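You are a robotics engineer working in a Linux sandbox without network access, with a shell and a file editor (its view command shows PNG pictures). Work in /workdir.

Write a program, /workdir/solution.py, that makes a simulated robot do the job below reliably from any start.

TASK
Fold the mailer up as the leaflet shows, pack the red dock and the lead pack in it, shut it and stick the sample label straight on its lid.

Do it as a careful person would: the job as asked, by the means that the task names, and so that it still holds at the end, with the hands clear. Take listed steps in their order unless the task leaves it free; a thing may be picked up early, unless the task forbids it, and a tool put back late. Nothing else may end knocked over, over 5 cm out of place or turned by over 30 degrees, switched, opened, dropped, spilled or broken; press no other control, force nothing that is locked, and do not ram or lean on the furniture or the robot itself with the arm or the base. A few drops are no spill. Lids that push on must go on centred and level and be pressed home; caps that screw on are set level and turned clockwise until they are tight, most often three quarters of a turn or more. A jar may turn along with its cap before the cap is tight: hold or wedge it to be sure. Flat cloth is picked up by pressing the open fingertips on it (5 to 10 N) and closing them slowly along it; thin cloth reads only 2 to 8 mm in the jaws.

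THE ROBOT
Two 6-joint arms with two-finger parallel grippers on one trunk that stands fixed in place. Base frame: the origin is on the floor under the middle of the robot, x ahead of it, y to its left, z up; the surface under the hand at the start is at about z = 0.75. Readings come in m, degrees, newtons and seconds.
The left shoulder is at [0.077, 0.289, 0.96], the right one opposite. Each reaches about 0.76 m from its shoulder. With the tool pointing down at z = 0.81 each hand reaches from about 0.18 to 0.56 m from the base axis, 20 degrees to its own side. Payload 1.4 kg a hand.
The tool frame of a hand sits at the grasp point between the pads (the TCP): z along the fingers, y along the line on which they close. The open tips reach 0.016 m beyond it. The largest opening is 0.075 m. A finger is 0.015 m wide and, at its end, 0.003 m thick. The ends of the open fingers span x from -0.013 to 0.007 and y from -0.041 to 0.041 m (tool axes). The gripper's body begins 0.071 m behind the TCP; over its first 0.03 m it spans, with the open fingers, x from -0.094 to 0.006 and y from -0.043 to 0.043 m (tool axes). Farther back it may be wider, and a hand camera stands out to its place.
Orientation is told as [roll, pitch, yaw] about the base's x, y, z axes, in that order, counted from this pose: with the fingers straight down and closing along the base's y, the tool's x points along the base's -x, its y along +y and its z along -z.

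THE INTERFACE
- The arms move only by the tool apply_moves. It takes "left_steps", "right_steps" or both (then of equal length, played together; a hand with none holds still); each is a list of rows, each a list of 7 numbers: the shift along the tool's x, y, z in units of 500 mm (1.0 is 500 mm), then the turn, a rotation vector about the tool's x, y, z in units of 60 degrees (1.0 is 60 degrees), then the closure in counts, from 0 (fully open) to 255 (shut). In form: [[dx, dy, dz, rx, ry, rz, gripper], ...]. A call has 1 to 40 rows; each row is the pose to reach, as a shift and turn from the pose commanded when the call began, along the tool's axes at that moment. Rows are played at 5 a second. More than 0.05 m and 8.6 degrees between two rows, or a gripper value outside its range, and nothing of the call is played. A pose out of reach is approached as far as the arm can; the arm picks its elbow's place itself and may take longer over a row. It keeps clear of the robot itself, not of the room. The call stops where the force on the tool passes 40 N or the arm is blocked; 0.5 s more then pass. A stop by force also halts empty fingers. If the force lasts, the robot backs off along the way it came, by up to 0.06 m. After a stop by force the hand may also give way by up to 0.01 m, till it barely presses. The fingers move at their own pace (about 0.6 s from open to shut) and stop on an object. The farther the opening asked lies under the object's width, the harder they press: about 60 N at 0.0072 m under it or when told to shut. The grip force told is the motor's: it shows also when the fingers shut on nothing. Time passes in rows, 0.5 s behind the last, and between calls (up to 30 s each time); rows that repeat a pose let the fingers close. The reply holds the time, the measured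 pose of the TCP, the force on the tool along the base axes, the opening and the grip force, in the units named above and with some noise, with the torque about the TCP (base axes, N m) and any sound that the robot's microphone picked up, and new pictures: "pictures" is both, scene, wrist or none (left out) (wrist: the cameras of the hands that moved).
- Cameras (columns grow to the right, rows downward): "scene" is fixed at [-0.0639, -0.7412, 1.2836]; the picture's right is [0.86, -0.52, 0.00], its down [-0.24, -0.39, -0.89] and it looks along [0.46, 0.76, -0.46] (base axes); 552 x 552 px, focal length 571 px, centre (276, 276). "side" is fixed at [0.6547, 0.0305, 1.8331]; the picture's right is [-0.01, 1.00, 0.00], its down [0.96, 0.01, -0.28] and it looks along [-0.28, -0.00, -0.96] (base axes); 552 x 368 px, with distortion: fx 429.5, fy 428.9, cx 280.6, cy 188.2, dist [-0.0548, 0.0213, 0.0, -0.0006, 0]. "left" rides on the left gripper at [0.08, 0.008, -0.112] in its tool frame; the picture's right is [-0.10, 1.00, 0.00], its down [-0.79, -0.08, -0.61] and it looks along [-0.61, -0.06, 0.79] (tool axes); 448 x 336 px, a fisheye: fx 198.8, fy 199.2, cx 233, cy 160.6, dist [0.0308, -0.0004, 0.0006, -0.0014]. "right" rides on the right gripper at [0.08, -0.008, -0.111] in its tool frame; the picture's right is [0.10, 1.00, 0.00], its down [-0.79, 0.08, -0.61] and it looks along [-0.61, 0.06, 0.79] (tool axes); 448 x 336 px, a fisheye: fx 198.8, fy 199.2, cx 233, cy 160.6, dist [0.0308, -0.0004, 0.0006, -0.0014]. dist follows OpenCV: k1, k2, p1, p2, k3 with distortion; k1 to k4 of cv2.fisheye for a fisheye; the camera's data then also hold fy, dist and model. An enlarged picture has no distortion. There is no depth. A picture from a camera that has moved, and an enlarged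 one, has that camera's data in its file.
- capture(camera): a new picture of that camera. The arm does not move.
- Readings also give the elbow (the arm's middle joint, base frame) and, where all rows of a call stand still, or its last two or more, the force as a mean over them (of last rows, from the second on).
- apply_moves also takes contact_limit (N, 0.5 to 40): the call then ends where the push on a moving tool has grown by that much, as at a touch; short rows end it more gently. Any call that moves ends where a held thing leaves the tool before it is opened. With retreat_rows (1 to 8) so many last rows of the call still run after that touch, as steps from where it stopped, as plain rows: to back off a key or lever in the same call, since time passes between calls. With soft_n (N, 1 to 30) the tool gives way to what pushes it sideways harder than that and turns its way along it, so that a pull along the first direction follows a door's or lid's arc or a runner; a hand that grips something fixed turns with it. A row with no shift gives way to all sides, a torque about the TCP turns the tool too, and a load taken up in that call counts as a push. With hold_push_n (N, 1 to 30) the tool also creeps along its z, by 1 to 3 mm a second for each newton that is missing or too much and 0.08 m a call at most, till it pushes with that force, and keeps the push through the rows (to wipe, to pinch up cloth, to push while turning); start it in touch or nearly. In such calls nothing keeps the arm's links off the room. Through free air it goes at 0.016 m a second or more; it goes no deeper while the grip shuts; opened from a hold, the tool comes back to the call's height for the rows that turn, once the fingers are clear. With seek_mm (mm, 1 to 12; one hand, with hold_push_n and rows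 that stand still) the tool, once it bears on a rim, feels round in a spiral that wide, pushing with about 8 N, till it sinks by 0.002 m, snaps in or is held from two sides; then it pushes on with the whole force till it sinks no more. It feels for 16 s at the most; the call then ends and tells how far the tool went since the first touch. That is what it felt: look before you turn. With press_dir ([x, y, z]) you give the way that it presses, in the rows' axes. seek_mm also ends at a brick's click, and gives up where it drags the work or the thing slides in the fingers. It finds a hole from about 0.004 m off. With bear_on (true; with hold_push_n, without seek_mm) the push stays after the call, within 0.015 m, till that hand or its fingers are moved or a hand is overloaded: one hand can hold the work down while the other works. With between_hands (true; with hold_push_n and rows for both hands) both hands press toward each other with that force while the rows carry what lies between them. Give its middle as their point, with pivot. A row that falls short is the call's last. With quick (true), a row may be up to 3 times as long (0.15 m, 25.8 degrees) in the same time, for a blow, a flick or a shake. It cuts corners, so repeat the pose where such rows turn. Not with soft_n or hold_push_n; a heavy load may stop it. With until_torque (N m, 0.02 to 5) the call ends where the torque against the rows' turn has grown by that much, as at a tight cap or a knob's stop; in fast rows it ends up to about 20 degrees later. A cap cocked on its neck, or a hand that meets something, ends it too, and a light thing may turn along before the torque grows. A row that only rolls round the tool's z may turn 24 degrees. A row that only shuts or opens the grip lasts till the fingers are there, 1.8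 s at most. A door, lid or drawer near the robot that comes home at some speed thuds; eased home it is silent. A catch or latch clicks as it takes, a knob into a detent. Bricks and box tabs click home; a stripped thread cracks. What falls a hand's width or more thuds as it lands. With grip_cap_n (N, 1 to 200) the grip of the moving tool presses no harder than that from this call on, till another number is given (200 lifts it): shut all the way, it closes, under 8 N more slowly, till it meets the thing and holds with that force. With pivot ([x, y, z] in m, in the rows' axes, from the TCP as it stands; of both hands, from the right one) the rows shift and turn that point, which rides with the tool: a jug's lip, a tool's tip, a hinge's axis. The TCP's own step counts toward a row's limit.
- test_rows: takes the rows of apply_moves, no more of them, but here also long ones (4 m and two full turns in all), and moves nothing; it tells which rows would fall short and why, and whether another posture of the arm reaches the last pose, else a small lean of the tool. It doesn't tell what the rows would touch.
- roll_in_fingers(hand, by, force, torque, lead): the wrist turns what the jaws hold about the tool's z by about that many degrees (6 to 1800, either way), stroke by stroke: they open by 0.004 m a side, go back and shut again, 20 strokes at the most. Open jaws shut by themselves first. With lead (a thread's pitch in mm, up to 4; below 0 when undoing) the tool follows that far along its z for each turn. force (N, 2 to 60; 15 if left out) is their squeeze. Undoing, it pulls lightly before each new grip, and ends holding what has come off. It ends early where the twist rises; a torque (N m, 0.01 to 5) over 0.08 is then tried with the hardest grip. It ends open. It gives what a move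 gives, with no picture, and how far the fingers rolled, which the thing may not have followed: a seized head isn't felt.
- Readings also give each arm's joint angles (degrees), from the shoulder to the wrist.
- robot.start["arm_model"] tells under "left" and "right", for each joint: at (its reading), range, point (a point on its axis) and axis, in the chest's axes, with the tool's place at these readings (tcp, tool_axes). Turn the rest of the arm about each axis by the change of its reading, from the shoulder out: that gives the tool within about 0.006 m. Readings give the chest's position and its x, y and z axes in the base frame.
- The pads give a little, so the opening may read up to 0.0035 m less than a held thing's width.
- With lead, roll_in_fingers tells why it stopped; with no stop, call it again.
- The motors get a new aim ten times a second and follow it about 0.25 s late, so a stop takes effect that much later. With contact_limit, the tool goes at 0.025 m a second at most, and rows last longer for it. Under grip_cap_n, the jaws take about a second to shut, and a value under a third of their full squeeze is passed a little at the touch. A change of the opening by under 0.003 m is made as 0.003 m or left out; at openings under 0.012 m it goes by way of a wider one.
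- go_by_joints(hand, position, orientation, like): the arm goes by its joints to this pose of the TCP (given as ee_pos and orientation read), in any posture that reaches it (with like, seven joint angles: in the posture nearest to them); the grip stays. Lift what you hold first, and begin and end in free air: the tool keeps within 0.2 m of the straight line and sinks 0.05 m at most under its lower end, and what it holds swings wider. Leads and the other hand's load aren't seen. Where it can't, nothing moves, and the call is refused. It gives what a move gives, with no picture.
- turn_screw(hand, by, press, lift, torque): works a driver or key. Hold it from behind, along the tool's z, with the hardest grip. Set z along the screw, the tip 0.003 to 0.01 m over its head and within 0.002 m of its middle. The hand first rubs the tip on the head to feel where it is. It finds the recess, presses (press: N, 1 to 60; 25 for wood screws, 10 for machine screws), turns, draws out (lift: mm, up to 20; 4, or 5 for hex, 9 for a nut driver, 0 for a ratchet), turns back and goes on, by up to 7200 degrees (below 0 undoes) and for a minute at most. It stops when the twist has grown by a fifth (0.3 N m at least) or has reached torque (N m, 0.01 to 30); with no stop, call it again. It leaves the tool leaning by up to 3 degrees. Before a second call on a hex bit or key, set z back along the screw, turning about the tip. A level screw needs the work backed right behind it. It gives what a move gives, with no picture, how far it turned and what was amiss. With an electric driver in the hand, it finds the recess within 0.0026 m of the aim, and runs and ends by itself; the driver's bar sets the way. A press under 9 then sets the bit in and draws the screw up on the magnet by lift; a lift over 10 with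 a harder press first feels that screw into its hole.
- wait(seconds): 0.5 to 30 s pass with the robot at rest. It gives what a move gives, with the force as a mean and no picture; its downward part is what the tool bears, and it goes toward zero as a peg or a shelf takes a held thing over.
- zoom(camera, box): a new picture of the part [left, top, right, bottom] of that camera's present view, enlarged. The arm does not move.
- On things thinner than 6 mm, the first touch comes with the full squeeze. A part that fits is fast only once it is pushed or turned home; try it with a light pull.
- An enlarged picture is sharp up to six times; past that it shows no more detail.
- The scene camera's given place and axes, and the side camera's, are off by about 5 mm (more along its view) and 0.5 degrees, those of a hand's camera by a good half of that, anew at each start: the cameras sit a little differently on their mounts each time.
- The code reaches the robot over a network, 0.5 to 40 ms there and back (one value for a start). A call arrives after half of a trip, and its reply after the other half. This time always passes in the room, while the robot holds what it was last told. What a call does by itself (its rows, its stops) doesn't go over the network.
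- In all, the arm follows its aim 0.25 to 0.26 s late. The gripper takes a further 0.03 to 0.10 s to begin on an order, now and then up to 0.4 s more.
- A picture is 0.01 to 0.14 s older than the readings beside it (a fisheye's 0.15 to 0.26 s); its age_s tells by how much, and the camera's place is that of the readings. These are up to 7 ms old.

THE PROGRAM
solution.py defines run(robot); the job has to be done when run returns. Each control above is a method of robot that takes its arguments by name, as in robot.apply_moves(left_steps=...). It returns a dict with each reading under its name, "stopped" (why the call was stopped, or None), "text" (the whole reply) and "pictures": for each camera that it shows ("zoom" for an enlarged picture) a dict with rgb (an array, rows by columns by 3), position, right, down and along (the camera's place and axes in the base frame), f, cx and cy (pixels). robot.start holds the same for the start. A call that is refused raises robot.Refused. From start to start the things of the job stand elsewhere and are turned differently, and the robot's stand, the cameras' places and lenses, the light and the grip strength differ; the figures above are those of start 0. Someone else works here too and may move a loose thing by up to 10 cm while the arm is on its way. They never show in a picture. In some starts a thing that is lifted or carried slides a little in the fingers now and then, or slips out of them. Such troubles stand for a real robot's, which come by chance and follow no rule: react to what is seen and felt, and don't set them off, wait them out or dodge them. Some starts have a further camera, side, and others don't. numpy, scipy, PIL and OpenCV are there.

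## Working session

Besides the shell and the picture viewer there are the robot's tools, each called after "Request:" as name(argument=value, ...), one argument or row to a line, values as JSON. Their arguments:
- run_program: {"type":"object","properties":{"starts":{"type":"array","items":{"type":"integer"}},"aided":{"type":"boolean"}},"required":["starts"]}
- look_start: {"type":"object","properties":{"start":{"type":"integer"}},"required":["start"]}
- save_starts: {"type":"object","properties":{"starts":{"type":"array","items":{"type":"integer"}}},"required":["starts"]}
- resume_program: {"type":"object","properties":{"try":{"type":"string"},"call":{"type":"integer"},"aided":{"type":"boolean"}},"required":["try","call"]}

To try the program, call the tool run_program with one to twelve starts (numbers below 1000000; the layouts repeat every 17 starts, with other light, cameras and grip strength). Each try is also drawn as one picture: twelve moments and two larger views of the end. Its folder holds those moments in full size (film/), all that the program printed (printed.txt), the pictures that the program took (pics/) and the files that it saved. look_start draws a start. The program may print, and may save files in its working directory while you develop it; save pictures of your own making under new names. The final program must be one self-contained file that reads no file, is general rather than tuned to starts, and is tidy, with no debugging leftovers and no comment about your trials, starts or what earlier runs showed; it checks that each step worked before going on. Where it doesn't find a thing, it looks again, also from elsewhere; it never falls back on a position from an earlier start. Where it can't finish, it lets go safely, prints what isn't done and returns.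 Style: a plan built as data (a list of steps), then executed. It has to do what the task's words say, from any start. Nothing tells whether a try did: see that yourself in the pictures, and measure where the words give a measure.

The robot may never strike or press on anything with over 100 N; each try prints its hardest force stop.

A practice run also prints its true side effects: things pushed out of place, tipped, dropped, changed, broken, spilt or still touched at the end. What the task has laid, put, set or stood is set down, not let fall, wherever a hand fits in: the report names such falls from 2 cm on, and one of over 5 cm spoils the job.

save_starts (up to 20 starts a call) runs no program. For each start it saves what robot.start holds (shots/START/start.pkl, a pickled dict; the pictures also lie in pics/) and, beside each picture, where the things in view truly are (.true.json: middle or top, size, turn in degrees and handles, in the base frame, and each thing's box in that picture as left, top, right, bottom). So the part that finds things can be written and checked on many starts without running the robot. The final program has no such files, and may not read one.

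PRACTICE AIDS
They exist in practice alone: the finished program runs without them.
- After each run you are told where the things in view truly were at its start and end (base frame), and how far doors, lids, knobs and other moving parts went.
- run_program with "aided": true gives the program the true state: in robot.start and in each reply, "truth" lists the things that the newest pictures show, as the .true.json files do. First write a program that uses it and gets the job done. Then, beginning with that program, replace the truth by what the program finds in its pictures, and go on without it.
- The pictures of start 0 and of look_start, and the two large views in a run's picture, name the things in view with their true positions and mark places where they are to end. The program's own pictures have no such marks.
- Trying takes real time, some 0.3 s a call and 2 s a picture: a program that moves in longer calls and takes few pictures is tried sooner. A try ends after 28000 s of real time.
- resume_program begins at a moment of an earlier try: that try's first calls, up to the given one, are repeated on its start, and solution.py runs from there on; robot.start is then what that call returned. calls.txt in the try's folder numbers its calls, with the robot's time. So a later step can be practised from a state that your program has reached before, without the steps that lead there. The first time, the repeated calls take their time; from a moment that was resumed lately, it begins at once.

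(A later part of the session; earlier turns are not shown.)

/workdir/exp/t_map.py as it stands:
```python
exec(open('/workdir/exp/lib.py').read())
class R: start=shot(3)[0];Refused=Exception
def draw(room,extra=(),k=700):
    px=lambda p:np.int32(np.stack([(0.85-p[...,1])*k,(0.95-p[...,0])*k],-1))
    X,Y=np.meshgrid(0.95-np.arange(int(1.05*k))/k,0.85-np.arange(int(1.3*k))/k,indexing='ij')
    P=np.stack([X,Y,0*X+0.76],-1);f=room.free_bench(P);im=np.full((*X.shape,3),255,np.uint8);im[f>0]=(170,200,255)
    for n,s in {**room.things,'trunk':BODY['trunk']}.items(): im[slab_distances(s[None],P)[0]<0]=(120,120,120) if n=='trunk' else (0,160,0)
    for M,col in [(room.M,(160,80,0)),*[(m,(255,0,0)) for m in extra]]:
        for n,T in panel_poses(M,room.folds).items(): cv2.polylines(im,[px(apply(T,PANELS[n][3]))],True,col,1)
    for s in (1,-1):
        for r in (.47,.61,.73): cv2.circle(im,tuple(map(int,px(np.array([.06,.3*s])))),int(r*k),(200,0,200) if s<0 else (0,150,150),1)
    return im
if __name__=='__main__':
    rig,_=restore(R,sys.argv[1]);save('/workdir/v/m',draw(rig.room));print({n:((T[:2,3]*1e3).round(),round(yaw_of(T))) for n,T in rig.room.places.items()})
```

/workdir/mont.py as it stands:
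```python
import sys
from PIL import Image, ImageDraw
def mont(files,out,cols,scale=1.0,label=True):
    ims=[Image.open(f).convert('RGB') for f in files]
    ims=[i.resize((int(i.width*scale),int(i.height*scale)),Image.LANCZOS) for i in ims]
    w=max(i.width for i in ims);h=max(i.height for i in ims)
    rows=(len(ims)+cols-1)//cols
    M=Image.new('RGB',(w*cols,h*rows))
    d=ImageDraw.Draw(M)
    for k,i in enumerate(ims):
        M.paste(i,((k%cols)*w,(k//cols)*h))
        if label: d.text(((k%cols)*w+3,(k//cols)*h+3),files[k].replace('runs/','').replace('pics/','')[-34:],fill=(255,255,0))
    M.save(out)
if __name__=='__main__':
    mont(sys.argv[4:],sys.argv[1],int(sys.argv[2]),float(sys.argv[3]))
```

```bash
cd /workdir && cat src/g_zsurvey.py; cat exp/lib.py; cat exp/dev.py
```

```text
# ---------------------------------------------------------------- the other things
# Each has a frame on the bench, with x along its long side.
def tier(length, width, z):
    return np.array([[x * length / 2, y * width / 2, z] for x in (-1, 1) for y in (-1, 1)]) / 1000


def reds(view):
    return [view.smooth[..., 0] > level * view.smooth[..., 1:].max(-1) + 5 for level in (1.25, 1.55, 1.9)]


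def whites(view):
    low, high = view.smooth.min(-1), view.smooth.max(-1)
    return [(low > level) & (low > 0.72 * high) for level in (70, 100, 130, 160, 195)]


def sheets(view):
    """What is white, with and without narrow strips, such as the feeder's shiny bar."""
    masks, width = whites(view), 2 * round(0.0045 * view.f[0] / max(view.T[2, 3] - TABLE_Z - 0.06, 0.08)) + 1
    for mask in map(np.uint8, masks[:]):
        cv2.drawContours(mask, cv2.findContours(mask, cv2.RETR_EXTERNAL, cv2.CHAIN_APPROX_NONE)[0], -1, 1, cv2.FILLED)
        disc = cv2.getStructuringElement(cv2.MORPH_ELLIPSE, (width, width))
        masks.append(mask & cv2.dilate(cv2.morphologyEx(mask, cv2.MORPH_OPEN, disc), np.ones((3, 3)), iterations=width // 12) > 0)
    return masks


def tint(view, T, xs, ys, z):
    return view.colours(view.project(apply(T, [mm(x, y, z) for x in xs for y in ys]))).mean(0) + 1


def too_brown(view, T):
    """Card in warm light comes near the dock's hue, but not near its depth."""
    red, green, _ = tint(view, T, (-15, 0, 15), (-8, 8), 35)
    return 1.0 if red < 1.7 * green else -0.001


def lacks_stripe(view, T):
    """The pack's top is white but for a deep blue end."""
    _, green, blue = tint(view, T, (-32, -18), (-9, 0, 9), 23) / tint(view, T, (-8, 20), (-12, 12), 23)
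    return 0.005 * max(1.55 - blue / green, 0)


def off_feeder(view, T):
    """The label lies on a dark feeder, and the end with the bar code stands out, toward the worker."""
    bars, gap_in_text, feeder = (tint(view, T, xs, range(-16, 17, 2), 75).sum() for xs in ((-23, -20, -17), (17, 20, 23), (52, 60, 68)))
    return 0.001 * (bars > gap_in_text) + (feeder > 0.5 * gap_in_text or T[:2, 0] @ T[:2, 3] < 0)


# The corners of each thing, and the looks that it may have: an outline in some colours, and what speaks against it.
SHAPES = {'tray': np.r_[tier(196, 106, 0), tier(196, 106, 12)], 'pack': np.r_[tier(70, 36, 3), tier(70, 36, 23)],
          'dock': np.r_[tier(60, 40, 9), tier(55, 30, 43)[:2], tier(55, 29, 52)[2:]], 'label': tier(80, 60, 75)}
LOOKS = {'dock': [(SHAPES['dock'], reds, too_brown)], 'label': [(SHAPES['label'], sheets, off_feeder)],
         'pack': [(tier(49, 36, 23) + mm(10.5, 0, 0), whites, lacks_stripe), (tier(70, 36, 22), whites, lambda *_: 0.0018)]}
TRAY_MASK = np.pad(np.ones((39, 21)), ((10, 10), (19, 19)))


def outlines(clue, masks):
    found = []
    for mask in masks(clue.view):
        mask = cv2.morphologyEx(np.uint8(mask & (clue.maps[..., 2] > 0)), cv2.MORPH_CLOSE, np.ones((3, 3)))
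        found += cv2.findContours(cv2.morphologyEx(mask, cv2.MORPH_OPEN, np.ones((3, 3))), cv2.RETR_EXTERNAL, cv2.CHAIN_APPROX_NONE)[0]
    return [outline[:, 0] for outline in found if len(outline) > 40]


def fit_outline(view, outline, corners):
    """The place of a convex thing that would show that outline, and the misfit (m)."""
    eye, rays = view.T[:3, 3], view.rays(outline[::len(outline) // 80 + 1]) @ view.T[:3, :3].T
    middle = view.on_plane(outline.mean(0), TABLE_Z + corners[:, 2].mean())
    if not (-0.1 < middle[0] < 0.85 and abs(middle[1]) < 0.8) or rays[:, 2].max() > -0.15:
        return None, 1.0
    across, distance = pointing(middle - eye, view.T[:3, 0]), norm(middle - eye)

    def flat(rays):
        rays = rays @ across
        return distance * rays[:, :2] / rays[:, 2:]

    def placed(x):
        return flat_pose(*x) @ shift(-corners.mean(0) * [1, 1, 0])

    def hull(x):
        return ConvexHull(flat(apply(placed(x), corners) - eye))

    def misfit(x):
        sides = hull(x).equations
        return (seen @ sides[:, :2].T + sides[:, 2]).max(1) + 0.5 * distance / view.f[0]
    seen = flat(rays)
    if not 0.6 < cv2.contourArea(np.float32(1000 * seen)) / 1e6 / hull([*middle[:2], 45]).volume < 1.6:
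        return None, 1.0
    firsts = sorted(([*middle[:2], yaw] for yaw in range(-180, 180, 24)), key=lambda x: np.minimum(abs(misfit(x)), 0.008).mean())
    fit = min((least_squares(misfit, x, x_scale=[1, 1, 1500], loss='cauchy', f_scale=0.001, max_nfev=12) for x in firsts[:3]), key=lambda fit: fit.cost)
    return placed(fit.x), np.minimum(abs(fit.fun), 0.005).mean()


def find_thing(clues, name):
    """Where the pictures show a thing best, or None."""
    found = [(0.0038, None)]
    for c in clues:
        for corners, masks, doubt in LOOKS[name]:
            for outline in outlines(c, masks):
                T, misfit = fit_outline(c.view, outline, corners)
                if T is not None:
                    found += [(misfit + norm(T[:3, 3] - c.view.T[:3, 3]) / c.view.f[0] + doubt(c.view, place), place)
                              for place in (T, T @ turn_about(corners.mean(0), EZ, 180))]
    log('   find', name, round(min(f[0] for f in found) * 1e3, 1))  # DEV
    return min(found, key=lambda f: f[0])[1]


def note_thing(room, name, T):
    """The arms keep off the room beside the robot that lies farther out than the feeder: it is not looked at."""
    room.places[name] = T
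    length, width, height = SHAPES[name].max(0)
    room.things[name] = block(T, 2 * length + 0.004, 2 * width + 0.004, -0.05, height + 0.003)
    if name == 'label':
        room.places['feeder'], room.things['feeder'] = T, block(T @ shift(mm(43, 0, 0)), 0.118, 0.12, -0.05, 0.075)
        room.unseen = block(shift([T[0, 3] - 0.65, max(T[1, 3] + 0.12, 0.375) + 0.5, 0]), 1, 1, 0, 2)


def depth_within(mask):
    return BENCH_CELL * (cv2.distanceTransform(np.uint8(mask), cv2.DIST_L2, 3) - cv2.distanceTransform(1 - np.uint8(mask), cv2.DIST_L2, 3))


def map_bench(room, clues):
    """How far each spot of the bench lies from its edge and from all that stands on it, the same with the air before it, and where it is best to work."""
    grid = BENCH_CORNER + BENCH_CELL * np.stack(np.meshgrid(np.arange(120), np.arange(200), [0], indexing='ij'), -1)[:, :, 0]
    _, bench, clear, *_ = np.stack([c.at(c.view.project(grid)) for c in clues], 1)
    under = slab_distances(PANEL_SLABS @ inv(all_poses(room.M, room.folds)), grid).min(0) < 0.012
    free = cv2.morphologyEx(np.uint8((bench * clear).any(0) | under), cv2.MORPH_OPEN, np.ones((3, 3)))
    labels = cv2.connectedComponents(free)[1]
    free, within = labels == np.median(labels[under]), np.zeros_like(free)
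    cv2.fillConvexPoly(within, cv2.convexHull(np.argwhere(free.T)), 1)
    room.bench = depth_within(cv2.morphologyEx(within & (free | ~clear.any(0)), cv2.MORPH_CLOSE, np.ones((5, 5))))
    before = np.max([room.free_bench(share * grid) for share in np.linspace(0.3, 1, 15)], 0) < 0.012
    room.open = depth_within((room.bench > 0) | before)
    room.middle = min(grid[depth_within(within) > 0.08, :2], key=lambda spot: norm(spot - [0.375, 0]))


def overview(rig, swing=0):
    """Pictures of the whole bench from both raised hands and from the fixed cameras."""
    for arm in rig.arms.values():
        with contextlib.suppress(Trouble):
            rig.travel(arm, home_pose(arm) @ pose(rot(EZ, swing * arm.s), np.zeros(3)), None if arm.load else OPEN)
            rig.calm(arm)
    views = [rig.hand_view(arm) for arm in rig.arms.values()]
    for camera, known in rig.fixed.items():
        views.append(View(rig.call('capture', camera=camera)['pictures'][camera]))
        views[-1].T = known.T
    return [clues_of(rig, view) for view in views]


def survey(rig):
    if rig.room.M is None:
        return
    room, clues = rig.room, overview(rig, 25) + overview(rig, -15)
    tray, score = find_flat([c.view for c in clues], TRAY_MASK, 0.008, is_green, lambda rgb: is_card(rgb) | is_bench(rgb))
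    if score > 0.35:
        note_thing(room, 'tray', tray)
    for name in LOOKS:
        if name not in room.packed and (T := find_thing(clues, name)) is not None:
            note_thing(room, name, T)
    if room.bench is None:
        map_bench(room, clues)


def close_up(rig, arm, point, radius=0.07):
    """A hand's picture, whole and enlarged round a point."""
    rig.calm(arm)
    whole = rig.hand_view(arm)
    clues = [clues_of(rig, view) for view in (whole, rig.hand_view(arm, box_round(whole, point, radius)))]
    dump(rig, 'close', clues, truth=rig.reply.get('truth'))  # DEV
    return clues


def look_down(rig, T, height, radius=0.065):
    """Close pictures from above of what stands at T and is so high."""
    arm = nearest_arm(rig, T)
    arm = rig.other(arm) if arm.load else arm
    if not rig.other(arm).load and (above := rig.free_pose(arm, T @ pose(DOWN, mm(20, 0, 190)))) is not None:
        with contextlib.suppress(Trouble):
            rig.clear_way(rig.other(arm), arm.bodies(above, OPEN, NO_PUSH))
            rig.travel(arm, above)
    return close_up(rig, arm, apply(T, height * EZ), radius)


def located(rig, name):
    """Where a thing is. If that is not known, the hands look round anew, then closely at the tray and all over the bench."""
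    room = rig.room
    if name not in room.places:
        survey(rig)
    spots = [room.places['tray'][:2, 3]] if name in LOADS and 'tray' in room.places else []
    for x, y in spots + [(x, y) for y in (-0.42, -0.25, -0.08, 0.08, 0.25, 0.42) for x in (0.32, 0.48)]:
        if name not in room.places and (T := find_thing(look_down(rig, flat_pose(x, y, 0), 0.02, 0.11), name)) is not None:
            note_thing(room, name, T)
    if name not in room.places:
        raise Trouble('the %s is not to be seen' % name)
    return room.places[name]


def forget(room, name):
    room.places.pop(name, None)
    room.things.pop(name, None)


def found_again(room, clues, name, expected):
    """A thing's exact place in close pictures, if that is about where it was expected."""
    if (T := find_thing(clues, name)) is None:
        forget(room, name)
        raise Trouble('the %s is gone' % name)
    T = T @ flat_pose(0, 0, 180 * (T[:3, 0] @ expected[:3, 0] < 0), 0)
    log('   close', ((inv(expected) @ T)[:2, 3] * 1e3).round(1), yaw_of(inv(expected) @ T).round(1))  # DEV
    note_thing(room, name, T)
    if max(np.divide(gap(T, expected), (0.02, 20))) > 1:
        raise Trouble('the %s is not where it was' % name)
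    return T


def nearest_arm(rig, T):
    return min(rig.arms.values(), key=lambda arm: norm(T[:3, 3] - CHAIN[arm.hand][0][0]))
import glob,pickle,json,os,time,sys
for _f in sorted(glob.glob('/workdir/src/[a-x]_*.py')): exec(compile(open(_f).read(),_f,'exec'))
exec(open('/workdir/exp/dev.py').read())
def shot(i):
    s=pickle.load(open(f'/workdir/shots/{i}/start.pkl','rb'));T={}
    for f in glob.glob(f'/workdir/shots/{i}/pics/*.true.json'):
        for t in json.load(open(f))['things']: T[t['name']]=t
    return s,T
def load_dump(f):
    d=pickle.load(open(f,'rb'));views=[]
    for v in d['views']:
        V=View.__new__(View);V.__dict__=dict(v);V.smooth=cv2.GaussianBlur(V.rgb.astype(np.float32),(0,0),0.6);views.append(V)
    room=Room();room.__dict__.update(d['room']);return d,views,room
def overlay(V,M,folds,col=(0,255,0),k=2,im=None):
    im=cv2.resize(V.rgb,None,fx=k,fy=k,interpolation=cv2.INTER_CUBIC) if im is None else im
    for n,T in panel_poses(M,folds).items():
        o=PANELS[n][3];P=resample(np.r_[o,o[:1]],[6]*len(o));uv=(V.project(apply(T,P))+.5)*k-.5
        cv2.polylines(im,[np.int32(np.clip(uv,-3000,3000)*8)],True,col,1,cv2.LINE_AA,3)
    return im
def tile(ims,cols,name='a',h=None):
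    h=h or ims[0].shape[0];ims=[cv2.resize(i,(i.shape[1]*h//i.shape[0],h),interpolation=cv2.INTER_AREA) for i in ims]
    rows=[np.hstack(ims[k:k+cols]) for k in range(0,len(ims),cols)];w=max(r.shape[1] for r in rows)
    save('/workdir/v/'+name,np.vstack([np.pad(r,((0,0),(0,w-r.shape[1]),(0,0))) for r in rows]))
def pic(f):
    d=json.load(open(f[:-4]+'.json'));d['rgb']=cv2.imread(f)[...,::-1];return View(d)
def cal_clues(run,side=False):
    A=pickle.load(open('/workdir/runs/%s/auto.pkl'%run,'rb'));last=min(n for n in A if pickle.loads(A[n])[4]['M'] is not None)
    class R: start=shot(3)[0];Refused=Exception
    end,_=restore(R,'%s@%d'%(run,last));out=[]
    for f in sorted(glob.glob('/workdir/runs/%s/pics/*.png'%run)):
        n,cam=os.path.basename(f)[:-4].split('_');n=int(n)
        if 0<n<last and cam!='zoom' and (side or cam!='side'):
            rig,_=restore(R,'%s@%d'%(run,max(k for k in A if k<=n)));V=pic(f)
            for h,a in rig.arms.items(): a.offset,a.mount=end.arms[h].offset,end.arms[h].mount
            if cam in SIDE: a=rig.arms[cam];V.T=a.pose@a.mount@inv(a.told)@V.told
            else: V.T=end.fixed[cam].T
            out.append(clues_of(rig,V))
    return end,out

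def pictures(run):
    """(call, camera, file) of each picture that the program took"""
    calls=[int(l.split()[0]) for l in open('/workdir/runs/%s/calls.txt'%run) if l.split()[-1] in('capture','zoom')]
    files=sorted((f for f in glob.glob('/workdir/runs/%s/pics/*.png'%run) if not os.path.basename(f).startswith('000_')),key=lambda f:int(os.path.basename(f).split('_')[0]))
    return [(n,os.path.basename(f)[:-4].split('_')[1],f) for n,f in zip(calls[-len(files):],files)]
def survey_clues(run):
    """the rig and the clues of the first survey"""
    A=pickle.load(open('/workdir/runs/%s/auto.pkl'%run,'rb'));last=min(n for n in A if pickle.loads(A[n])[4]['M'] is not None)
    end=min(n for n in A if pickle.loads(A[n])[4]['bench'] is not None);out=[]
    class R: start=shot(3)[0];Refused=Exception
    for n,cam,f in pictures(run):
        if last<=n<end:
            rig,_=restore(R,'%s@%d'%(run,max(k for k in A if k<=n)));V=pic(f)
            if cam in SIDE: a=rig.arms[cam];V.T=a.pose@a.mount@inv(a.told)@V.told
            else: V.T=rig.fixed[cam].T
            out.append(clues_of(rig,V));out[-1].cam=cam
    return rig,out
import pickle, os
np.set_printoptions(precision=3, suppress=True, linewidth=170)
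def wrap(degrees, period=360): return (degrees + period / 2) % period - period / 2
def save(name,img): cv2.imwrite(name+'.png',np.ascontiguousarray(img[...,::-1]))
def fzoom(rig,cn,p,rad,name=None):
    V=rig.fixed[cn]
    u,v=V.project(p);k=V.f[0]*rad/np.linalg.norm(p-V.T[:3,3]);a=V.size[0]/V.size[1]
    r=rig.call('zoom',camera=cn,box=[int(max(0,u-k*a)),int(max(0,v-k)),int(min(V.size[0],u+k*a)),int(min(V.size[1],v+k))])
    if name: save(name,r['pictures']['zoom']['rgb'])
    return r
SHORT={'front wall':'front','back wall':'back','lid':'lid','tuck flap':'tuck'}
for _s in SIDE:
    SHORT.update({_s+' front ear':'front ear '+_s,_s+' back ear':'back ear '+_s,_s+' lid wing':'wing '+_s,_s+' outer wall':'outer '+_s,_s+' wall top':'top '+_s,_s+' inner wall':'inner '+_s})
def tfolds(r):
    return {SHORT.get(t['name'][7:],t['name']):t['now'] for t in r.get('truth',[]) if 'now' in t and t['name'].startswith('mailer')}
def tM(r):
    for t in r.get('truth',[]):
        if t['name']=='mailer': return t['centre'],t['yaw']+90,t['tilt']
def abbr(k): return ''.join(w[0] for w in k.split()).upper() if ' ' in k else k
def tstr(r): return ' '.join('%s=%.0f'%(abbr(k),v) for k,v in sorted(tfolds(r).items()) if abs(v)>0.7)+' M=%s'%(tM(r),)
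SEEN={};LASTM=[None];FRESH=[{}]
class Counted:
    def __init__(s,robot,n=0): s.robot=robot;s.n=n;s.last='';s.start=robot.start;s.Refused=robot.Refused
    def __getattr__(s,k):
        f=getattr(s.robot,k)
        def g(**kw):
            s.n+=1;s.last=k;r=f(**kw);SEEN.update(tfolds(r));FRESH[0]={**({} if k=='apply_moves' else FRESH[0]),**tfolds(r)};LASTM[0]=true_M(r) if true_M(r) is not None else LASTM[0]
            return r
        return g
def state_of(rig,extra={}):
    rest={k:v for k,v in rig.__dict__.items() if k not in('robot','reply','arms','left','right','room','fixed')}
    fixed={k:{n:x for n,x in v.__dict__.items() if n not in('rgb','smooth')} for k,v in getattr(rig,'fixed',{}).items()}
    return pickle.dumps((rig.robot.n,{h:a.__dict__ for h,a in rig.arms.items()},fixed,extra,rig.room.__dict__,rest))
AUTO={};_call=Rig.call
def _logged(rig,name,**kw):
    r=_call(rig,name,**kw)
    if 'left_ee_pos' in r: AUTO[rig.robot.n]=state_of(rig)
    return r
Rig.call=_logged
def checkpoint(rig,name,**extra):
    rig.flush()
    if rig.robot.last not in('apply_moves','wait'): rig.wait(0.5)
    open('ck_%s.pkl'%name,'wb').write(state_of(rig,extra))
    log('CK',name,'call',rig.robot.n)
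def load_state(path):
    if '@' in path: d,n=path.split('@');return pickle.loads(pickle.load(open('/workdir/runs/%s/auto.pkl'%d,'rb'))[int(n)])
    return pickle.load(open('/workdir/runs/'+path,'rb'))
def restore(robot,path):
    if ',' in path: path=min(path.split(','),key=lambda p:sum(norm(a['told'][:3,3]-robot.start[h+'_ee_pos']) for h,a in load_state(p)[1].items()))
    n,arms,fixed,extra,room,rest=load_state(path)
    rig=Rig(Counted(robot,n));rig.room.__dict__.update(room);rig.__dict__.update(rest)
    rig.room.packed=set(rig.room.packed);rig.room.placed=rig.room.placed if isinstance(rig.room.placed,set) else set()
    for h in arms: rig.arms[h].__dict__.update(arms[h])
    if rig.room.open is None and rig.room.bench is not None:
        r=rig.room;grid = BENCH_CORNER + BENCH_CELL * np.stack(np.meshgrid(np.arange(120), np.arange(200), [0], indexing='ij'), -1)[:, :, 0]
        r.open=depth_within((r.bench>0)|(np.max([r.free_bench(t*grid) for t in np.linspace(.3,1,15)],0)<.012))
        w=np.zeros(r.bench.shape,np.uint8);cv2.fillConvexPoly(w, cv2.convexHull(np.argwhere((r.bench>0).T)), 1)
        r.middle=min(grid[depth_within(w) > 0.08, :2], key=lambda spot: norm(spot - [0.375, 0]))
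    rig.fixed={}
    for k,d in fixed.items(): v=View.__new__(View);v.__dict__=d;rig.fixed[k]=v
    return rig,extra
def true_M(r):
    T={t['name']:t for t in r.get('truth',[])}
    if 'mailer' not in T: return None
    c=T['mailer']['centre'];yaws=[T['mailer']['yaw']+90]
    for n,o in(('front wall',90),('back wall',-90),('left outer wall',0),('right outer wall',180)):
        if 'mailer '+n in T: a=T['mailer '+n]['axis'];yaws.append(yaws[0]+wrap(np.degrees(np.arctan2(a[1],a[0]))-o-yaws[0]))
    return flat_pose(c[0],c[1],np.mean(yaws))
def true_look(rig,expect={}):
    """aided stand-in for the cameras"""
    rig.flush();r=rig.reply if SEEN else rig.call('capture',camera='scene')
    if not r.get('truth'): rig.room.folds.update(expect);return
    f=SEEN;M=LASTM[0]
    rig.room.folds.update({**{k:0 for k in PANELS if k!="floor"},**rig.room.folds,**f})
    if M is not None:
        if not hasattr(rig,'tfix'): rig.tfix=inv(M)@rig.room.M;rig.tworld=rig.room.M@inv(M)
        rig.room.M=rig.tworld@M
    log('== @%d t%.0f'%(rig.robot.n,rig.reply['t']),' '.join('%s=%.0f'%(abbr(k),v) for k,v in sorted(rig.room.folds.items()) if abs(v)>1.5),'M',(rig.room.M[:2,3]*1e3).round(),round(float(yaw_of(rig.room.M)),1))
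def hand_pose(p,fingers,camera):
    z=unit(fingers);x=unit(np.asarray(camera,float)-z*(z@np.asarray(camera,float)))
    return pose(np.array([x,np.cross(z,x),z]).T,mm(*p))
def at(T,p): return pose(T[:3,:3],mm(*p))
def rel(M,a): return ((inv(M)@a.pose)[:3,3]*1e3).round(1)
WATCH=[]
def layout(i):
    import json,glob
    return {t['name']:t for f in glob.glob('/workdir/shots/%d/pics/*.true.json'%i) for t in json.load(open(f))['things']}
def true_things(rig):
    if "feeder" in rig.room.things: return
    """dev: obstacles of a start from the saved truth"""
    L=[layout(i) for i in range(17)]
    T=min(L,key=lambda T:norm(rig.room.M[:2,3]-T['mailer']['centre'][:2])+0.002*abs(yaw_of(rig.room.M)-T['mailer']['yaw']-90) if 'mailer' in T else 9)
    for n,m in(('red dock','dock'),('lead pack','pack'),('sample tray','tray'),('sample label','label')):
        if n in T: t=T[n];rig.room.things[m]=block(getattr(rig,'tworld',np.eye(4))@flat_pose(*t['centre'][:2],t['yaw']),*t['size'][:2],0,t['foot_top_z'][1]-TABLE_Z)
    t=T['sample label'];y=wrap(t['yaw']+90-yaw_of(rig.room.M),180)+yaw_of(rig.room.M)
    rig.room.things['feeder']=block(getattr(rig,'tworld',np.eye(4))@flat_pose(*t['centre'][:2],y)@shift(mm(40,0,0)),0.115,0.105,0,0.075)
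def home(rig):
    for a in rig.arms.values():
        if gap(a.goal,home_pose(a))[0]>0.01: rig.travel(a,home_pose(a))
def ang(rig,*names): f=SEEN;return '/'.join('%.0f'%f.get(n,-99) for n in names)
def why(st,room,others=None):
    """dev: tightness per key and kind"""
    arm=st.arm;log('why',arm.hand,st.x.round(1))
    for n,(k,T,push) in enumerate(zip(st.keys,st.poses(st.x[None]),st.pushes)):
        q=ik(arm.hand,T);b=arm_balls(arm.hand,q,k['opening']);led=q-arm.offset+give(arm.hand,q,push)
        tc=st.touching if st.meets<=n<len(st.keys)-1 else ();c=room.crowding(b,k['folds'],tc,st.reach)[0];w=''
        if c>0.4:
            bb=np.repeat(b,len(RADII),0);bb[~np.eye(len(RADII),dtype=bool)]=[0.4,0,2];cc=room.crowding(bb,k['folds'],tc,st.reach);j=cc.argmax();w='ball%d@%s'%(j,(apply(inv(room.M),b[0,j])*1e3).round())
        s=max(strain(q-arm.offset)[0],strain(led)[0]);o=others.crowding(b)[0] if others else 0
        if max(c,s,o)>0.4: log('  key',n,'room %.1f %s strain %.1f %s other %.1f'%(c,w,s,np.degrees(q[0]).round() if s>0.4 else '',o))
def log(*a):
    with open('log.txt','a') as f: print(*a,file=f)
def _one_thread():
    import ctypes
    cv2.setNumThreads(1)
        for f in('scipy_openblas_set_num_threads64_','scipy_openblas_set_num_threads','openblas_set_num_threads64_','openblas_set_num_threads'):
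            if hasattr(ctypes.CDLL(l),f): getattr(ctypes.CDLL(l),f)(1)
_one_thread()
def run(robot):
    import traceback
    try: main(robot)
    except Exception: log(''.join(l for l in traceback.format_exc().splitlines(True) if not l.strip().startswith(('~','^')))[-500:])
    pickle.dump(AUTO,open('auto.pkl','wb'))
STEP=['']
def dump(rig,name,clues,**more):
    pickle.dump(dict(views=[dict(c.view.__dict__,smooth=None) for c in clues],balls=np.concatenate([arm_balls(a.hand,ik(a.hand,a.pose),a.width) for a in rig.arms.values()]),room=rig.room.__dict__,seen=dict(SEEN),fresh=set(FRESH[0]),trueM=LASTM[0],step=STEP[0],**more),open('%s_%03d.pkl'%(name,rig.robot.n),'wb'))
def report(rig,sure=0,n=0):
    rig.wait(0.5);F=rig.room.folds;assert rig.reply['t']<TMAX[0]
    log('== @%d t%.0f q%.2f/%d'%(rig.robot.n,rig.reply['t'],sure,n),' '.join('%s=%.0f'%(abbr(k),v)+('(%.0f%s)'%(SEEN[k],'' if k in FRESH[0] else '?') if abs(SEEN.get(k,v)-v)>2.5 else '') for k,v in sorted(F.items()) if abs(v)>1.5 or abs(SEEN.get(k,0))>2.5),'M',*(rig.room.M[:2,3]*1e3).round().astype(int),round(float(yaw_of(rig.room.M))))
FILM=[];FILMED=[''];TMAX=[1e9]
def snap(rig,name=None):
    for cam in FILM*any(w in STEP[0] for w in FILMED):
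        if cam in rig.fixed: fzoom(rig,cam,apply(rig.room.M,mm(40,0,70)),0.16,'f%03d_%s'%(rig.robot.n,cam))
        elif cam in SIDE: save('f%03d_%s'%(rig.robot.n,cam),rig.call('capture',camera=cam)['pictures'][cam]['rgb'])
```

```bash
cd /workdir && ls runs | tail -8; tail -40 runs/109_start67/log.txt | cut -c1-220; ls runs/109_start67
```

```text
106_start137
106_start63
106_start65
106_start70
106_start90
107_start129
108_start67
109_start67
why right [ 0.4 -2.3  0.4 -2.  -2.1]
  key 0 room 0.6 ball40@[  -8. -209.   28.] strain 0.0  other 0.0
  key 1 room 2.4 ball40@[  23. -180.    2.] strain 2.3 [ 59.  98.   8.  10.  82. -26.] other 0.0
  key 2 room 2.6 ball40@[  21. -180.   -1.] strain 2.6 [ 59. 100.   4.  12.  83. -26.] other 0.0
  key 3 room 2.6 ball40@[  21. -180.   -1.] strain 2.6 [ 59. 100.   4.  12.  83. -26.] other 0.0
  key 4 room 2.6 ball40@[  21. -180.   -1.] strain 2.6 [ 59. 100.   4.  12.  83. -26.] other 0.0
  key 5 room 2.6 ball40@[  21. -180.   -1.] strain 2.6 [ 59. 100.   4.  12.  83. -26.] other 0.0
  key 6 room 2.6 ball40@[  21. -180.   -1.] strain 2.6 [ 59. 100.   4.  12.  83. -26.] other 0.0
  key 7 room 0.6 ball40@[  -8. -209.   29.] strain 0.0  other 0.0
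TROUBLE there is no room for both hands
== @261 t434 q0.66/1 front=81 FEL=-6 FER=-6 M 302 336 28
## lift a wing
   place 42.8 41.1 0.27 [0.305 0.337] 29
   place 39.8 41.1 3.46 [0.262 0.284] 16
   plan left 1 0.0 [0. 0. 0. 0. 0.] 2.16 [ 0.1 -4.2  0.7 -3.  -2.4]
why left [0. 0. 0. 0. 0.]
why right [ 0.1 -4.2  0.7 -3.  -2.4]
  key 1 room 2.0 ball40@[  52. -192.    8.] strain 1.9 [ 60.  97.  13.   5.  80. -43.] other 0.0
  key 2 room 2.2 ball40@[  51. -191.    5.] strain 2.2 [ 60.  99.  10.   7.  80. -43.] other 0.0
  key 3 room 2.2 ball40@[  51. -191.    5.] strain 2.2 [ 60.  99.  10.   7.  80. -43.] other 0.0
  key 4 room 2.2 ball40@[  51. -191.    5.] strain 2.2 [ 60.  99.  10.   7.  80. -43.] other 0.0
  key 5 room 2.2 ball40@[  51. -191.    5.] strain 2.2 [ 60.  99.  10.   7.  80. -43.] other 0.0
  key 6 room 2.2 ball40@[  51. -191.    5.] strain 2.2 [ 60.  99.  10.   7.  80. -43.] other 0.0
TROUBLE there is no room for both hands
== @266 t445 q0.66/1 front=81 FEL=-6 FER=-6 M 302 336 28
## lift a wing
   place 44.0 41.0 0.27 [0.298 0.338] 30
   place 44.5 41.0 3.46 [0.263 0.282] 18
   plan left 1 0.0 [0. 0. 0. 0. 0.] 2.12 [-0.1 -4.1  0.6 -4.  -3.2]
why left [0. 0. 0. 0. 0.]
why right [-0.1 -4.1  0.6 -4.  -3.2]
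  key 1 room 1.9 ball40@[  33. -183.   10.] strain 1.8 [ 62.  97.  13.   5.  89. -40.] other 0.0
  key 2 room 2.0 ball40@[  33. -183.    7.] strain 2.1 [ 62.  99.  10.   6.  89. -40.] other 0.0
  key 3 room 2.0 ball40@[  33. -183.    7.] strain 2.1 [ 62.  99.  10.   6.  89. -40.] other 0.0
  key 4 room 2.0 ball40@[  33. -183.    7.] strain 2.1 [ 62.  99.  10.   6.  89. -40.] other 0.0
  key 5 room 2.0 ball40@[  33. -183.    7.] strain 2.1 [ 62.  99.  10.   6.  89. -40.] other 0.0
  key 6 room 2.0 ball40@[  33. -183.    7.] strain 2.1 [ 62.  99.  10.   6.  89. -40.] other 0.0
TROUBLE there is no room for both hands
== @271 t456 q0.64/1 front=81 FEL=-6 FER=-6 M 302 336 28
GIVEN UP no try to lift a wing worked
auto.pkl
calls.txt
film
film.png
log.txt
look_104.pkl
look_122.pkl
look_138.pkl
look_155.pkl
look_168.pkl
look_190.pkl
look_205.pkl
look_210.pkl
look_215.pkl
look_220.pkl
look_225.pkl
look_230.pkl
look_235.pkl
look_240.pkl
look_245.pkl
look_250.pkl
look_255.pkl
look_260.pkl
look_265.pkl
look_270.pkl
near_034.pkl
near_089.pkl
near_107.pkl
near_125.pkl
near_141.pkl
near_158.pkl
near_181.pkl
pics
printed.txt
solution.py
```

```bash
cd /workdir && python3 exp/t_map.py 109_start67@156; cat exp/t_tray.py; cat exp/t_feas.py; grep -n "def find_flat" -A32 src/*.py; ls runs/109_start67/film
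```

```text
{'tray': (array([615., 230.]), -42), 'dock': (array([655., 197.]), 140)}
exec(open('/workdir/exp/lib.py').read())
for run in sys.argv[1:]:
    A=pickle.load(open('/workdir/runs/%s/auto.pkl'%run,'rb'));old={}
    for n in sorted(A):
        r=pickle.loads(A[n])[4]
        for k in('tray','feeder'):
            if k in r['places']:
                T=r['places'][k]
                if k not in old or gap(T,old[k])[0]>0.007: old[k]=T;print(run,n,k,(T[:2,3]*1e3).round(),yaw_of(T).round())
import sys,time
exec(open('/workdir/exp/lib.py').read())
class R: start=shot(3)[0];Refused=Exception
def rig16():
    rig,_=restore(R,'081_start50@59');room=rig.room
    for a in rig.arms.values(): a.offset=a.offset*0.3
    note_thing(room,'tray',flat_pose(.6255,.2175,137));note_thing(room,'dock',flat_pose(.66,.186,140));note_thing(room,'pack',flat_pose(.591,.249,134));note_thing(room,'label',flat_pose(.047,.607,58))
    room.righted=Counter()
    return rig
def place(u,v,yaw): 
    p=apply(flat_pose(.2,.23,-34),[u,v,0]);return flat_pose(p[0],p[1],yaw)
OUT=[]
def perform(rig,strokes,holds,*a,**k):
    s,h=plan_pair(rig.room,strokes,holds);OUT.append((s.tight,h.tight,s.arm.hand[0]))
def perform_alone(rig,strokes,**k):
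    s=best_of(strokes,rig.room);OUT.append((s.tight,0,s.arm.hand[0]))
log=lambda *a:0
F0=dict.fromkeys(NAMES[1:],0.0)
F1={**F0,'front':84};F2={**F1,'wing left':40};F2r={**F1,'wing right':40};F3={**F2,'back':78,'lid':-51}
F4={**F3,**{e+' ear '+s:90 for e in('front','back') for s in SIDE},'front':86,'back':80}
F5={**F4,'inner right':20,'top right':4};F6={**F4,'outer right':90,'top right':90,'inner right':90,'back':89}
F7={**F6,'inner left':20,'top left':4};F8={**F6,'outer left':90,'top left':90,'inner left':90,'front':90};F9={**F8,'tuck':66,'lid':-58}
F10={**F9,'wing right':45};F11={**F9,'wing left':96,'wing right':96};F12={**F11,'lid':9}
def kink(rig,side,hand):
    room,s,creases=rig.room,SIDE[side],['top '+side,'inner '+side]
    moments = [(dict(zip(creases, folds)), 0, push, lift) for folds, push, lift in [((6, 6), 5.6, 0.6), ((13, 13), 5.6, 1.1), ((15, 24), 6.2, 1.4), ((14, 40), 5.5, 1.2)]]
    perform(rig,[st for x in (-24, 24) for st in scooping(rig.arms[hand], room, creases[1], mm(x, s * 211.6, 0), -s * EY, moments, [mm(3, 0, 0)])],holding(rig, (0, 15), (5, 20)))
STEPS=[('front',F0,raise_front),('over',{**F0,'front':45},overfold_front),('wingL',F1,lambda r:scoop_wing(r,[r.left])),('backL',F2,raise_back),
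 ('earBL',F3,lambda r:fold_ear(r,'back','left')),('earBR',F3,lambda r:fold_ear(r,'back','right')),('earFL',F3,lambda r:fold_ear(r,'front','left')),('earFR',F3,lambda r:fold_ear(r,'front','right')),
 ('kinkR',F4,lambda r:kink(r,'right','right')),('rollR',F5,lambda r:perform(r,[rolling(r.right,r.room,'right')],holding(r,(-5,38),(12,10),16))),
 ('kinkL',F6,lambda r:kink(r,'left','left')),('rollL',F7,lambda r:perform(r,[rolling(r.left,r.room,'left')],gripping_front(r))),
 ('tuck',F8,bend_tuck),('crL',F9,lambda r:crease_wing(r,'left')),('bendR',F9,lambda r:bend_wing(r,'right')),('crR',F10,lambda r:crease_wing(r,'right')),('stand',F11,stand_lid)]
if __name__=='__main__':
    rig=rig16()
    print(' '*13,*['%6s'%s[0] for s in STEPS],flush=True)
    for yaw in map(int,sys.argv[1:]):
      for u in (.06,.13,.2):
        for v in (.08,.13):
            row=[]
            for n,F,f in STEPS:
                rig.room.M,rig.room.folds=place(u,v,yaw),dict(F);f(rig);a,b,h=OUT[-1]
                row.append('%s%2d/%-2d'%(h,min(99,10*a),min(99,10*b)))
            print('%3d %.2f %.2f'%(yaw,u,v),*row,flush=True)
src/d_blank.py:81:def find_flat(views, mask, height, its_colour, other_colour):
src/d_blank.py-82-    """Rough pose of a flat thing of that shape (5 mm a cell), and how well it matches (1 at best)."""
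src/d_blank.py-83-    xs, ys = np.arange(-0.3, 1.2, 0.005), np.arange(-0.9, 0.9, 0.005)
src/d_blank.py-84-    grid = np.stack(np.meshgrid(xs, ys, [TABLE_Z + height], indexing='ij'), -1)[:, :, 0]
src/d_blank.py-85-    total, weight = np.zeros(grid.shape[:2]), np.zeros(grid.shape[:2])
src/d_blank.py-86-    for view in views:
src/d_blank.py-87-        uv = view.project(grid)
src/d_blank.py-88-        rgb, seen = view.colours(uv), view.inside(uv)
src/d_blank.py-89-        its, other = its_colour(rgb) & seen, other_colour(rgb) & seen
src/d_blank.py-90-        total += its * 1.0 - other
src/d_blank.py-91-        weight += its | other
src/d_blank.py-92-    evidence, mask = np.float32(total / np.maximum(weight, 1)), np.float32(mask)
src/d_blank.py-93-    around = cv2.dilate(mask, cv2.getStructuringElement(cv2.MORPH_ELLIPSE, (13, 13))) - mask
src/d_blank.py-94-    pattern, n = (mask / mask.sum() - around / around.sum()) / 2, len(mask) // 2
src/d_blank.py-95-    best = (None, -1)
src/d_blank.py-96-    for yaw in range(-120, 121, 3):
src/d_blank.py-97-        template = cv2.warpAffine(pattern, cv2.getRotationMatrix2D((n, n), yaw, 1), pattern.shape)
src/d_blank.py-98-        _, score, _, (j, i) = cv2.minMaxLoc(cv2.matchTemplate(evidence, template, cv2.TM_CCORR))
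src/d_blank.py-99-        if score > best[1]:
src/d_blank.py-100-            best = flat_pose(xs[i + n], ys[j + n], yaw), score
src/d_blank.py-101-    return best
src/d_blank.py-102-
src/d_blank.py-103-
src/d_blank.py-104-def camera_from_blank(view, M, searches=(28, 20, 14, 9, 6, 4, 3)):
src/d_blank.py-105-    """The camera's pose against the flat blank's rim, or None."""
src/d_blank.py-106-    P, along, out = apply(M, RIM[:, 0]), RIM[:, 1] @ M[:3, :3].T, RIM[:, 2] @ M[:3, :3].T
src/d_blank.py-107-    T = view.T.copy()
src/d_blank.py-108-    for reach in searches:
src/d_blank.py-109-        uv = view.project(P, T)
src/d_blank.py-110-        normal = unit((view.project(P + 0.001 * along, T) - uv)[:, ::-1] * [-1, 1])
src/d_blank.py-111-        normal *= np.sign(((view.project(P + 0.001 * out, T) - uv) * normal).sum(1))[:, None]
src/d_blank.py-112-        s = np.arange(-reach - 3, reach + 3.1, 0.5)
src/d_blank.py-113-        line = uv[:, None] + normal[:, None] * s[:, None]
00_0s.png
01_21s.png
02_45s.png
03_69s.png
04_94s.png
05_116s.png
06_164s.png
07_203s.png
08_261s.png
09_299s.png
10_383s.png
11_457s.png
```

View /workdir/v/m.png

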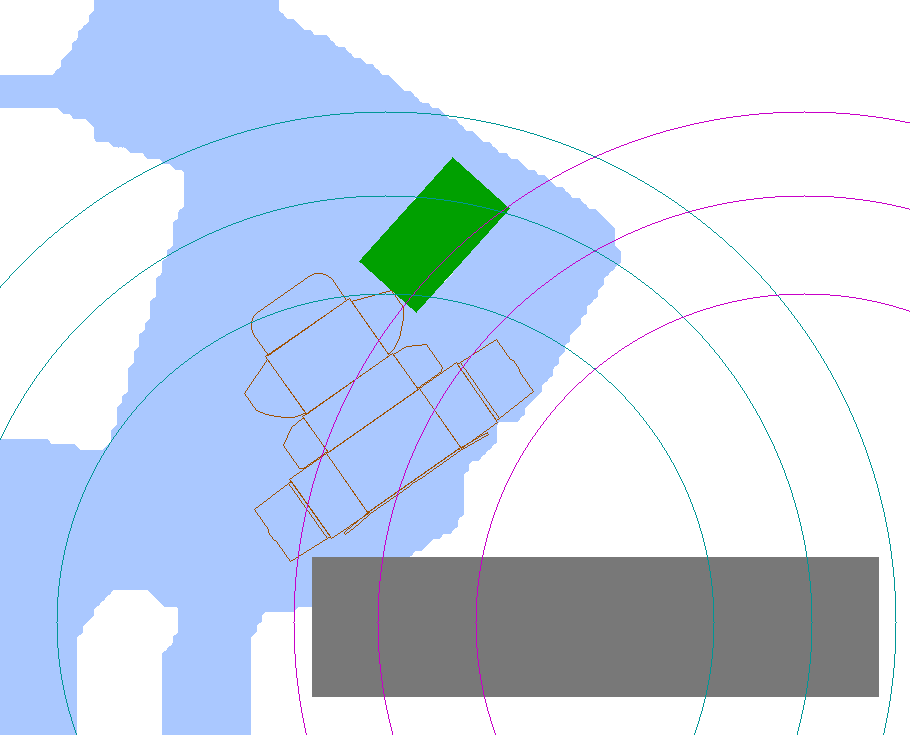

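```bash
cd /workdir && rm -f v/a.png; python3 mont.py v/a.png 3 0.8 runs/109_start67/film/00_0s.png runs/109_start67/film/04_94s.png runs/109_start67/film/11_457s.png; grep -v "^  key\|^why\|^     [0-9]" runs/109_start67/log.txt | head -70 | cut -c1-200; python3 exp/t_tray.py 109_start67
```

```text
## find the blank
cal 7 1 0.4977028984351011 [np.int64(0), np.int64(0)]
fixed True
fixed True
   find dock 2.1
   find label 3.8
   find pack 3.8
## push the blank within reach
   plan left 0.13 [-1.3 -2. ]
   near 0.54 [ 0.6 -2.6 -1.9] [-0.6 -0.3 -0.1]
    feel [-0.6]
   shoved [ 0.012 -0.08 ]  M=([0.315, 0.281, 0.751], 34.0, 0)
## find the blank
cal 9 1 1.1148133932911666 [np.int64(0), np.int64(0)]
fixed True
fixed True
   find dock 2.0
   find label 3.8
   find pack 3.8
## raise the front wall
   plan right 0 0.27 [ 1.   0.8  0.4 -0.  -1.1] 0.23 [-0.7  1.  -0.4  0.2  0.2]
   near 0.61 [ 1.   0.8 -1.4] [ 0.5  0.6 -0.2]
    feel [-1.4]
    feel [-0.1]
    feel [ 3.8 -0.9]
== @105 t136 q0.59/1 front=6 M 307 286 35
## raise the front wall
   plan right 0 0.1 [ 1.5  0.7 -0.5 -0.1 -0.5] 0.17 [-0.3  1.  -0.4  0.3  0.4]
   near 0.57 [ 1.2  0.4 -0.3] [ 0.2  0.7 -0.4]
    feel [-0.9]
    feel [3.3 1. ]
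== @123 t165 q0.62/1 front=31 M 307 286 35
## raise the front wall
   plan right 0 0.26 [ 1.2  0.9 -0.4 -0.2 -0.2] 0.21 [-0.5  0.9 -0.3  0.1  0.2]
   near 0.49 [ 0.4 -0.  -0.3] [ 0.5  0.4 -0.4]
    feel [5.  2.5]
== @139 t192 q0.63/1 front=50 M 306 287 35
## set the front wall upright
   plan right 0 0.29 [ 0.3 -0.1  0.3  0.4 -0.3 -0.3  0.2] 0.37 [-0.2  0.7 -0.3  0.3  0. ]
   near 0.58 [ 0.1 -0.2  1.3] [0.2 0.3 0.2]
== @156 t230 q0.66/1 front=87 FEL=-5 FER=-6 M 306 287 35
## lift a wing
   place 43.4 51.9 3.47 [0.298 0.339] 29
   place 40.4 39.8 3.28 [0.257 0.283] 17
   plan right 0.65 [3.]
   near 0.44 [0.8 1.1 0.5] [ 0.7  0.4 -0.3]
== @169 t257 q0.63/1 front=84 FEL=-5 FER=-6 M 256 291 18
   find dock 2.1
   find label 3.8
   find pack 3.8
## lift a wing
   place 42.5 38.7 1.41 [0.303 0.337] 28
   place 43.4 38.7 0.9 [0.261 0.292] 17
   plan right 0.77 [3.2]
   near 0.53 [-0.   3.6 -2.9] [-0.4 -0.2  0.4]
== @191 t295 q0.66/1 front=82 FEL=-6 FER=-5 M 303 336 28
   find dock 2.0
   find label 3.8
   find pack 3.8
## lift a wing
   place 42.6 40.9 0.29 [0.312 0.336] 26
   place 43.2 40.9 3.46 [0.262 0.283] 18
   plan left 0 0.0 [0. 0. 0. 0. 0.] 2.5 [ 3.8 -1.1 -0.9 -0.6 -1.5]
TROUBLE there is no room for both hands
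== @206 t318 q0.65/1 front=82 FEL=-6 FER=-6 M 303 336 28
## lift a wing
   place 43.2 40.8 0.29 [0.311 0.341] 27
   place 40.0 40.8 3.46 [0.263 0.289] 16
   plan left 0 0.0 [0. 0. 0. 0. 0.] 2.88 [ 1.9 -1.3 -0.7 -1.1 -0.8]
TROUBLE there is no room for both hands
109_start67 33 tray [620. 225.] -42.0
109_start67 88 tray [615. 230.] -42.0
```

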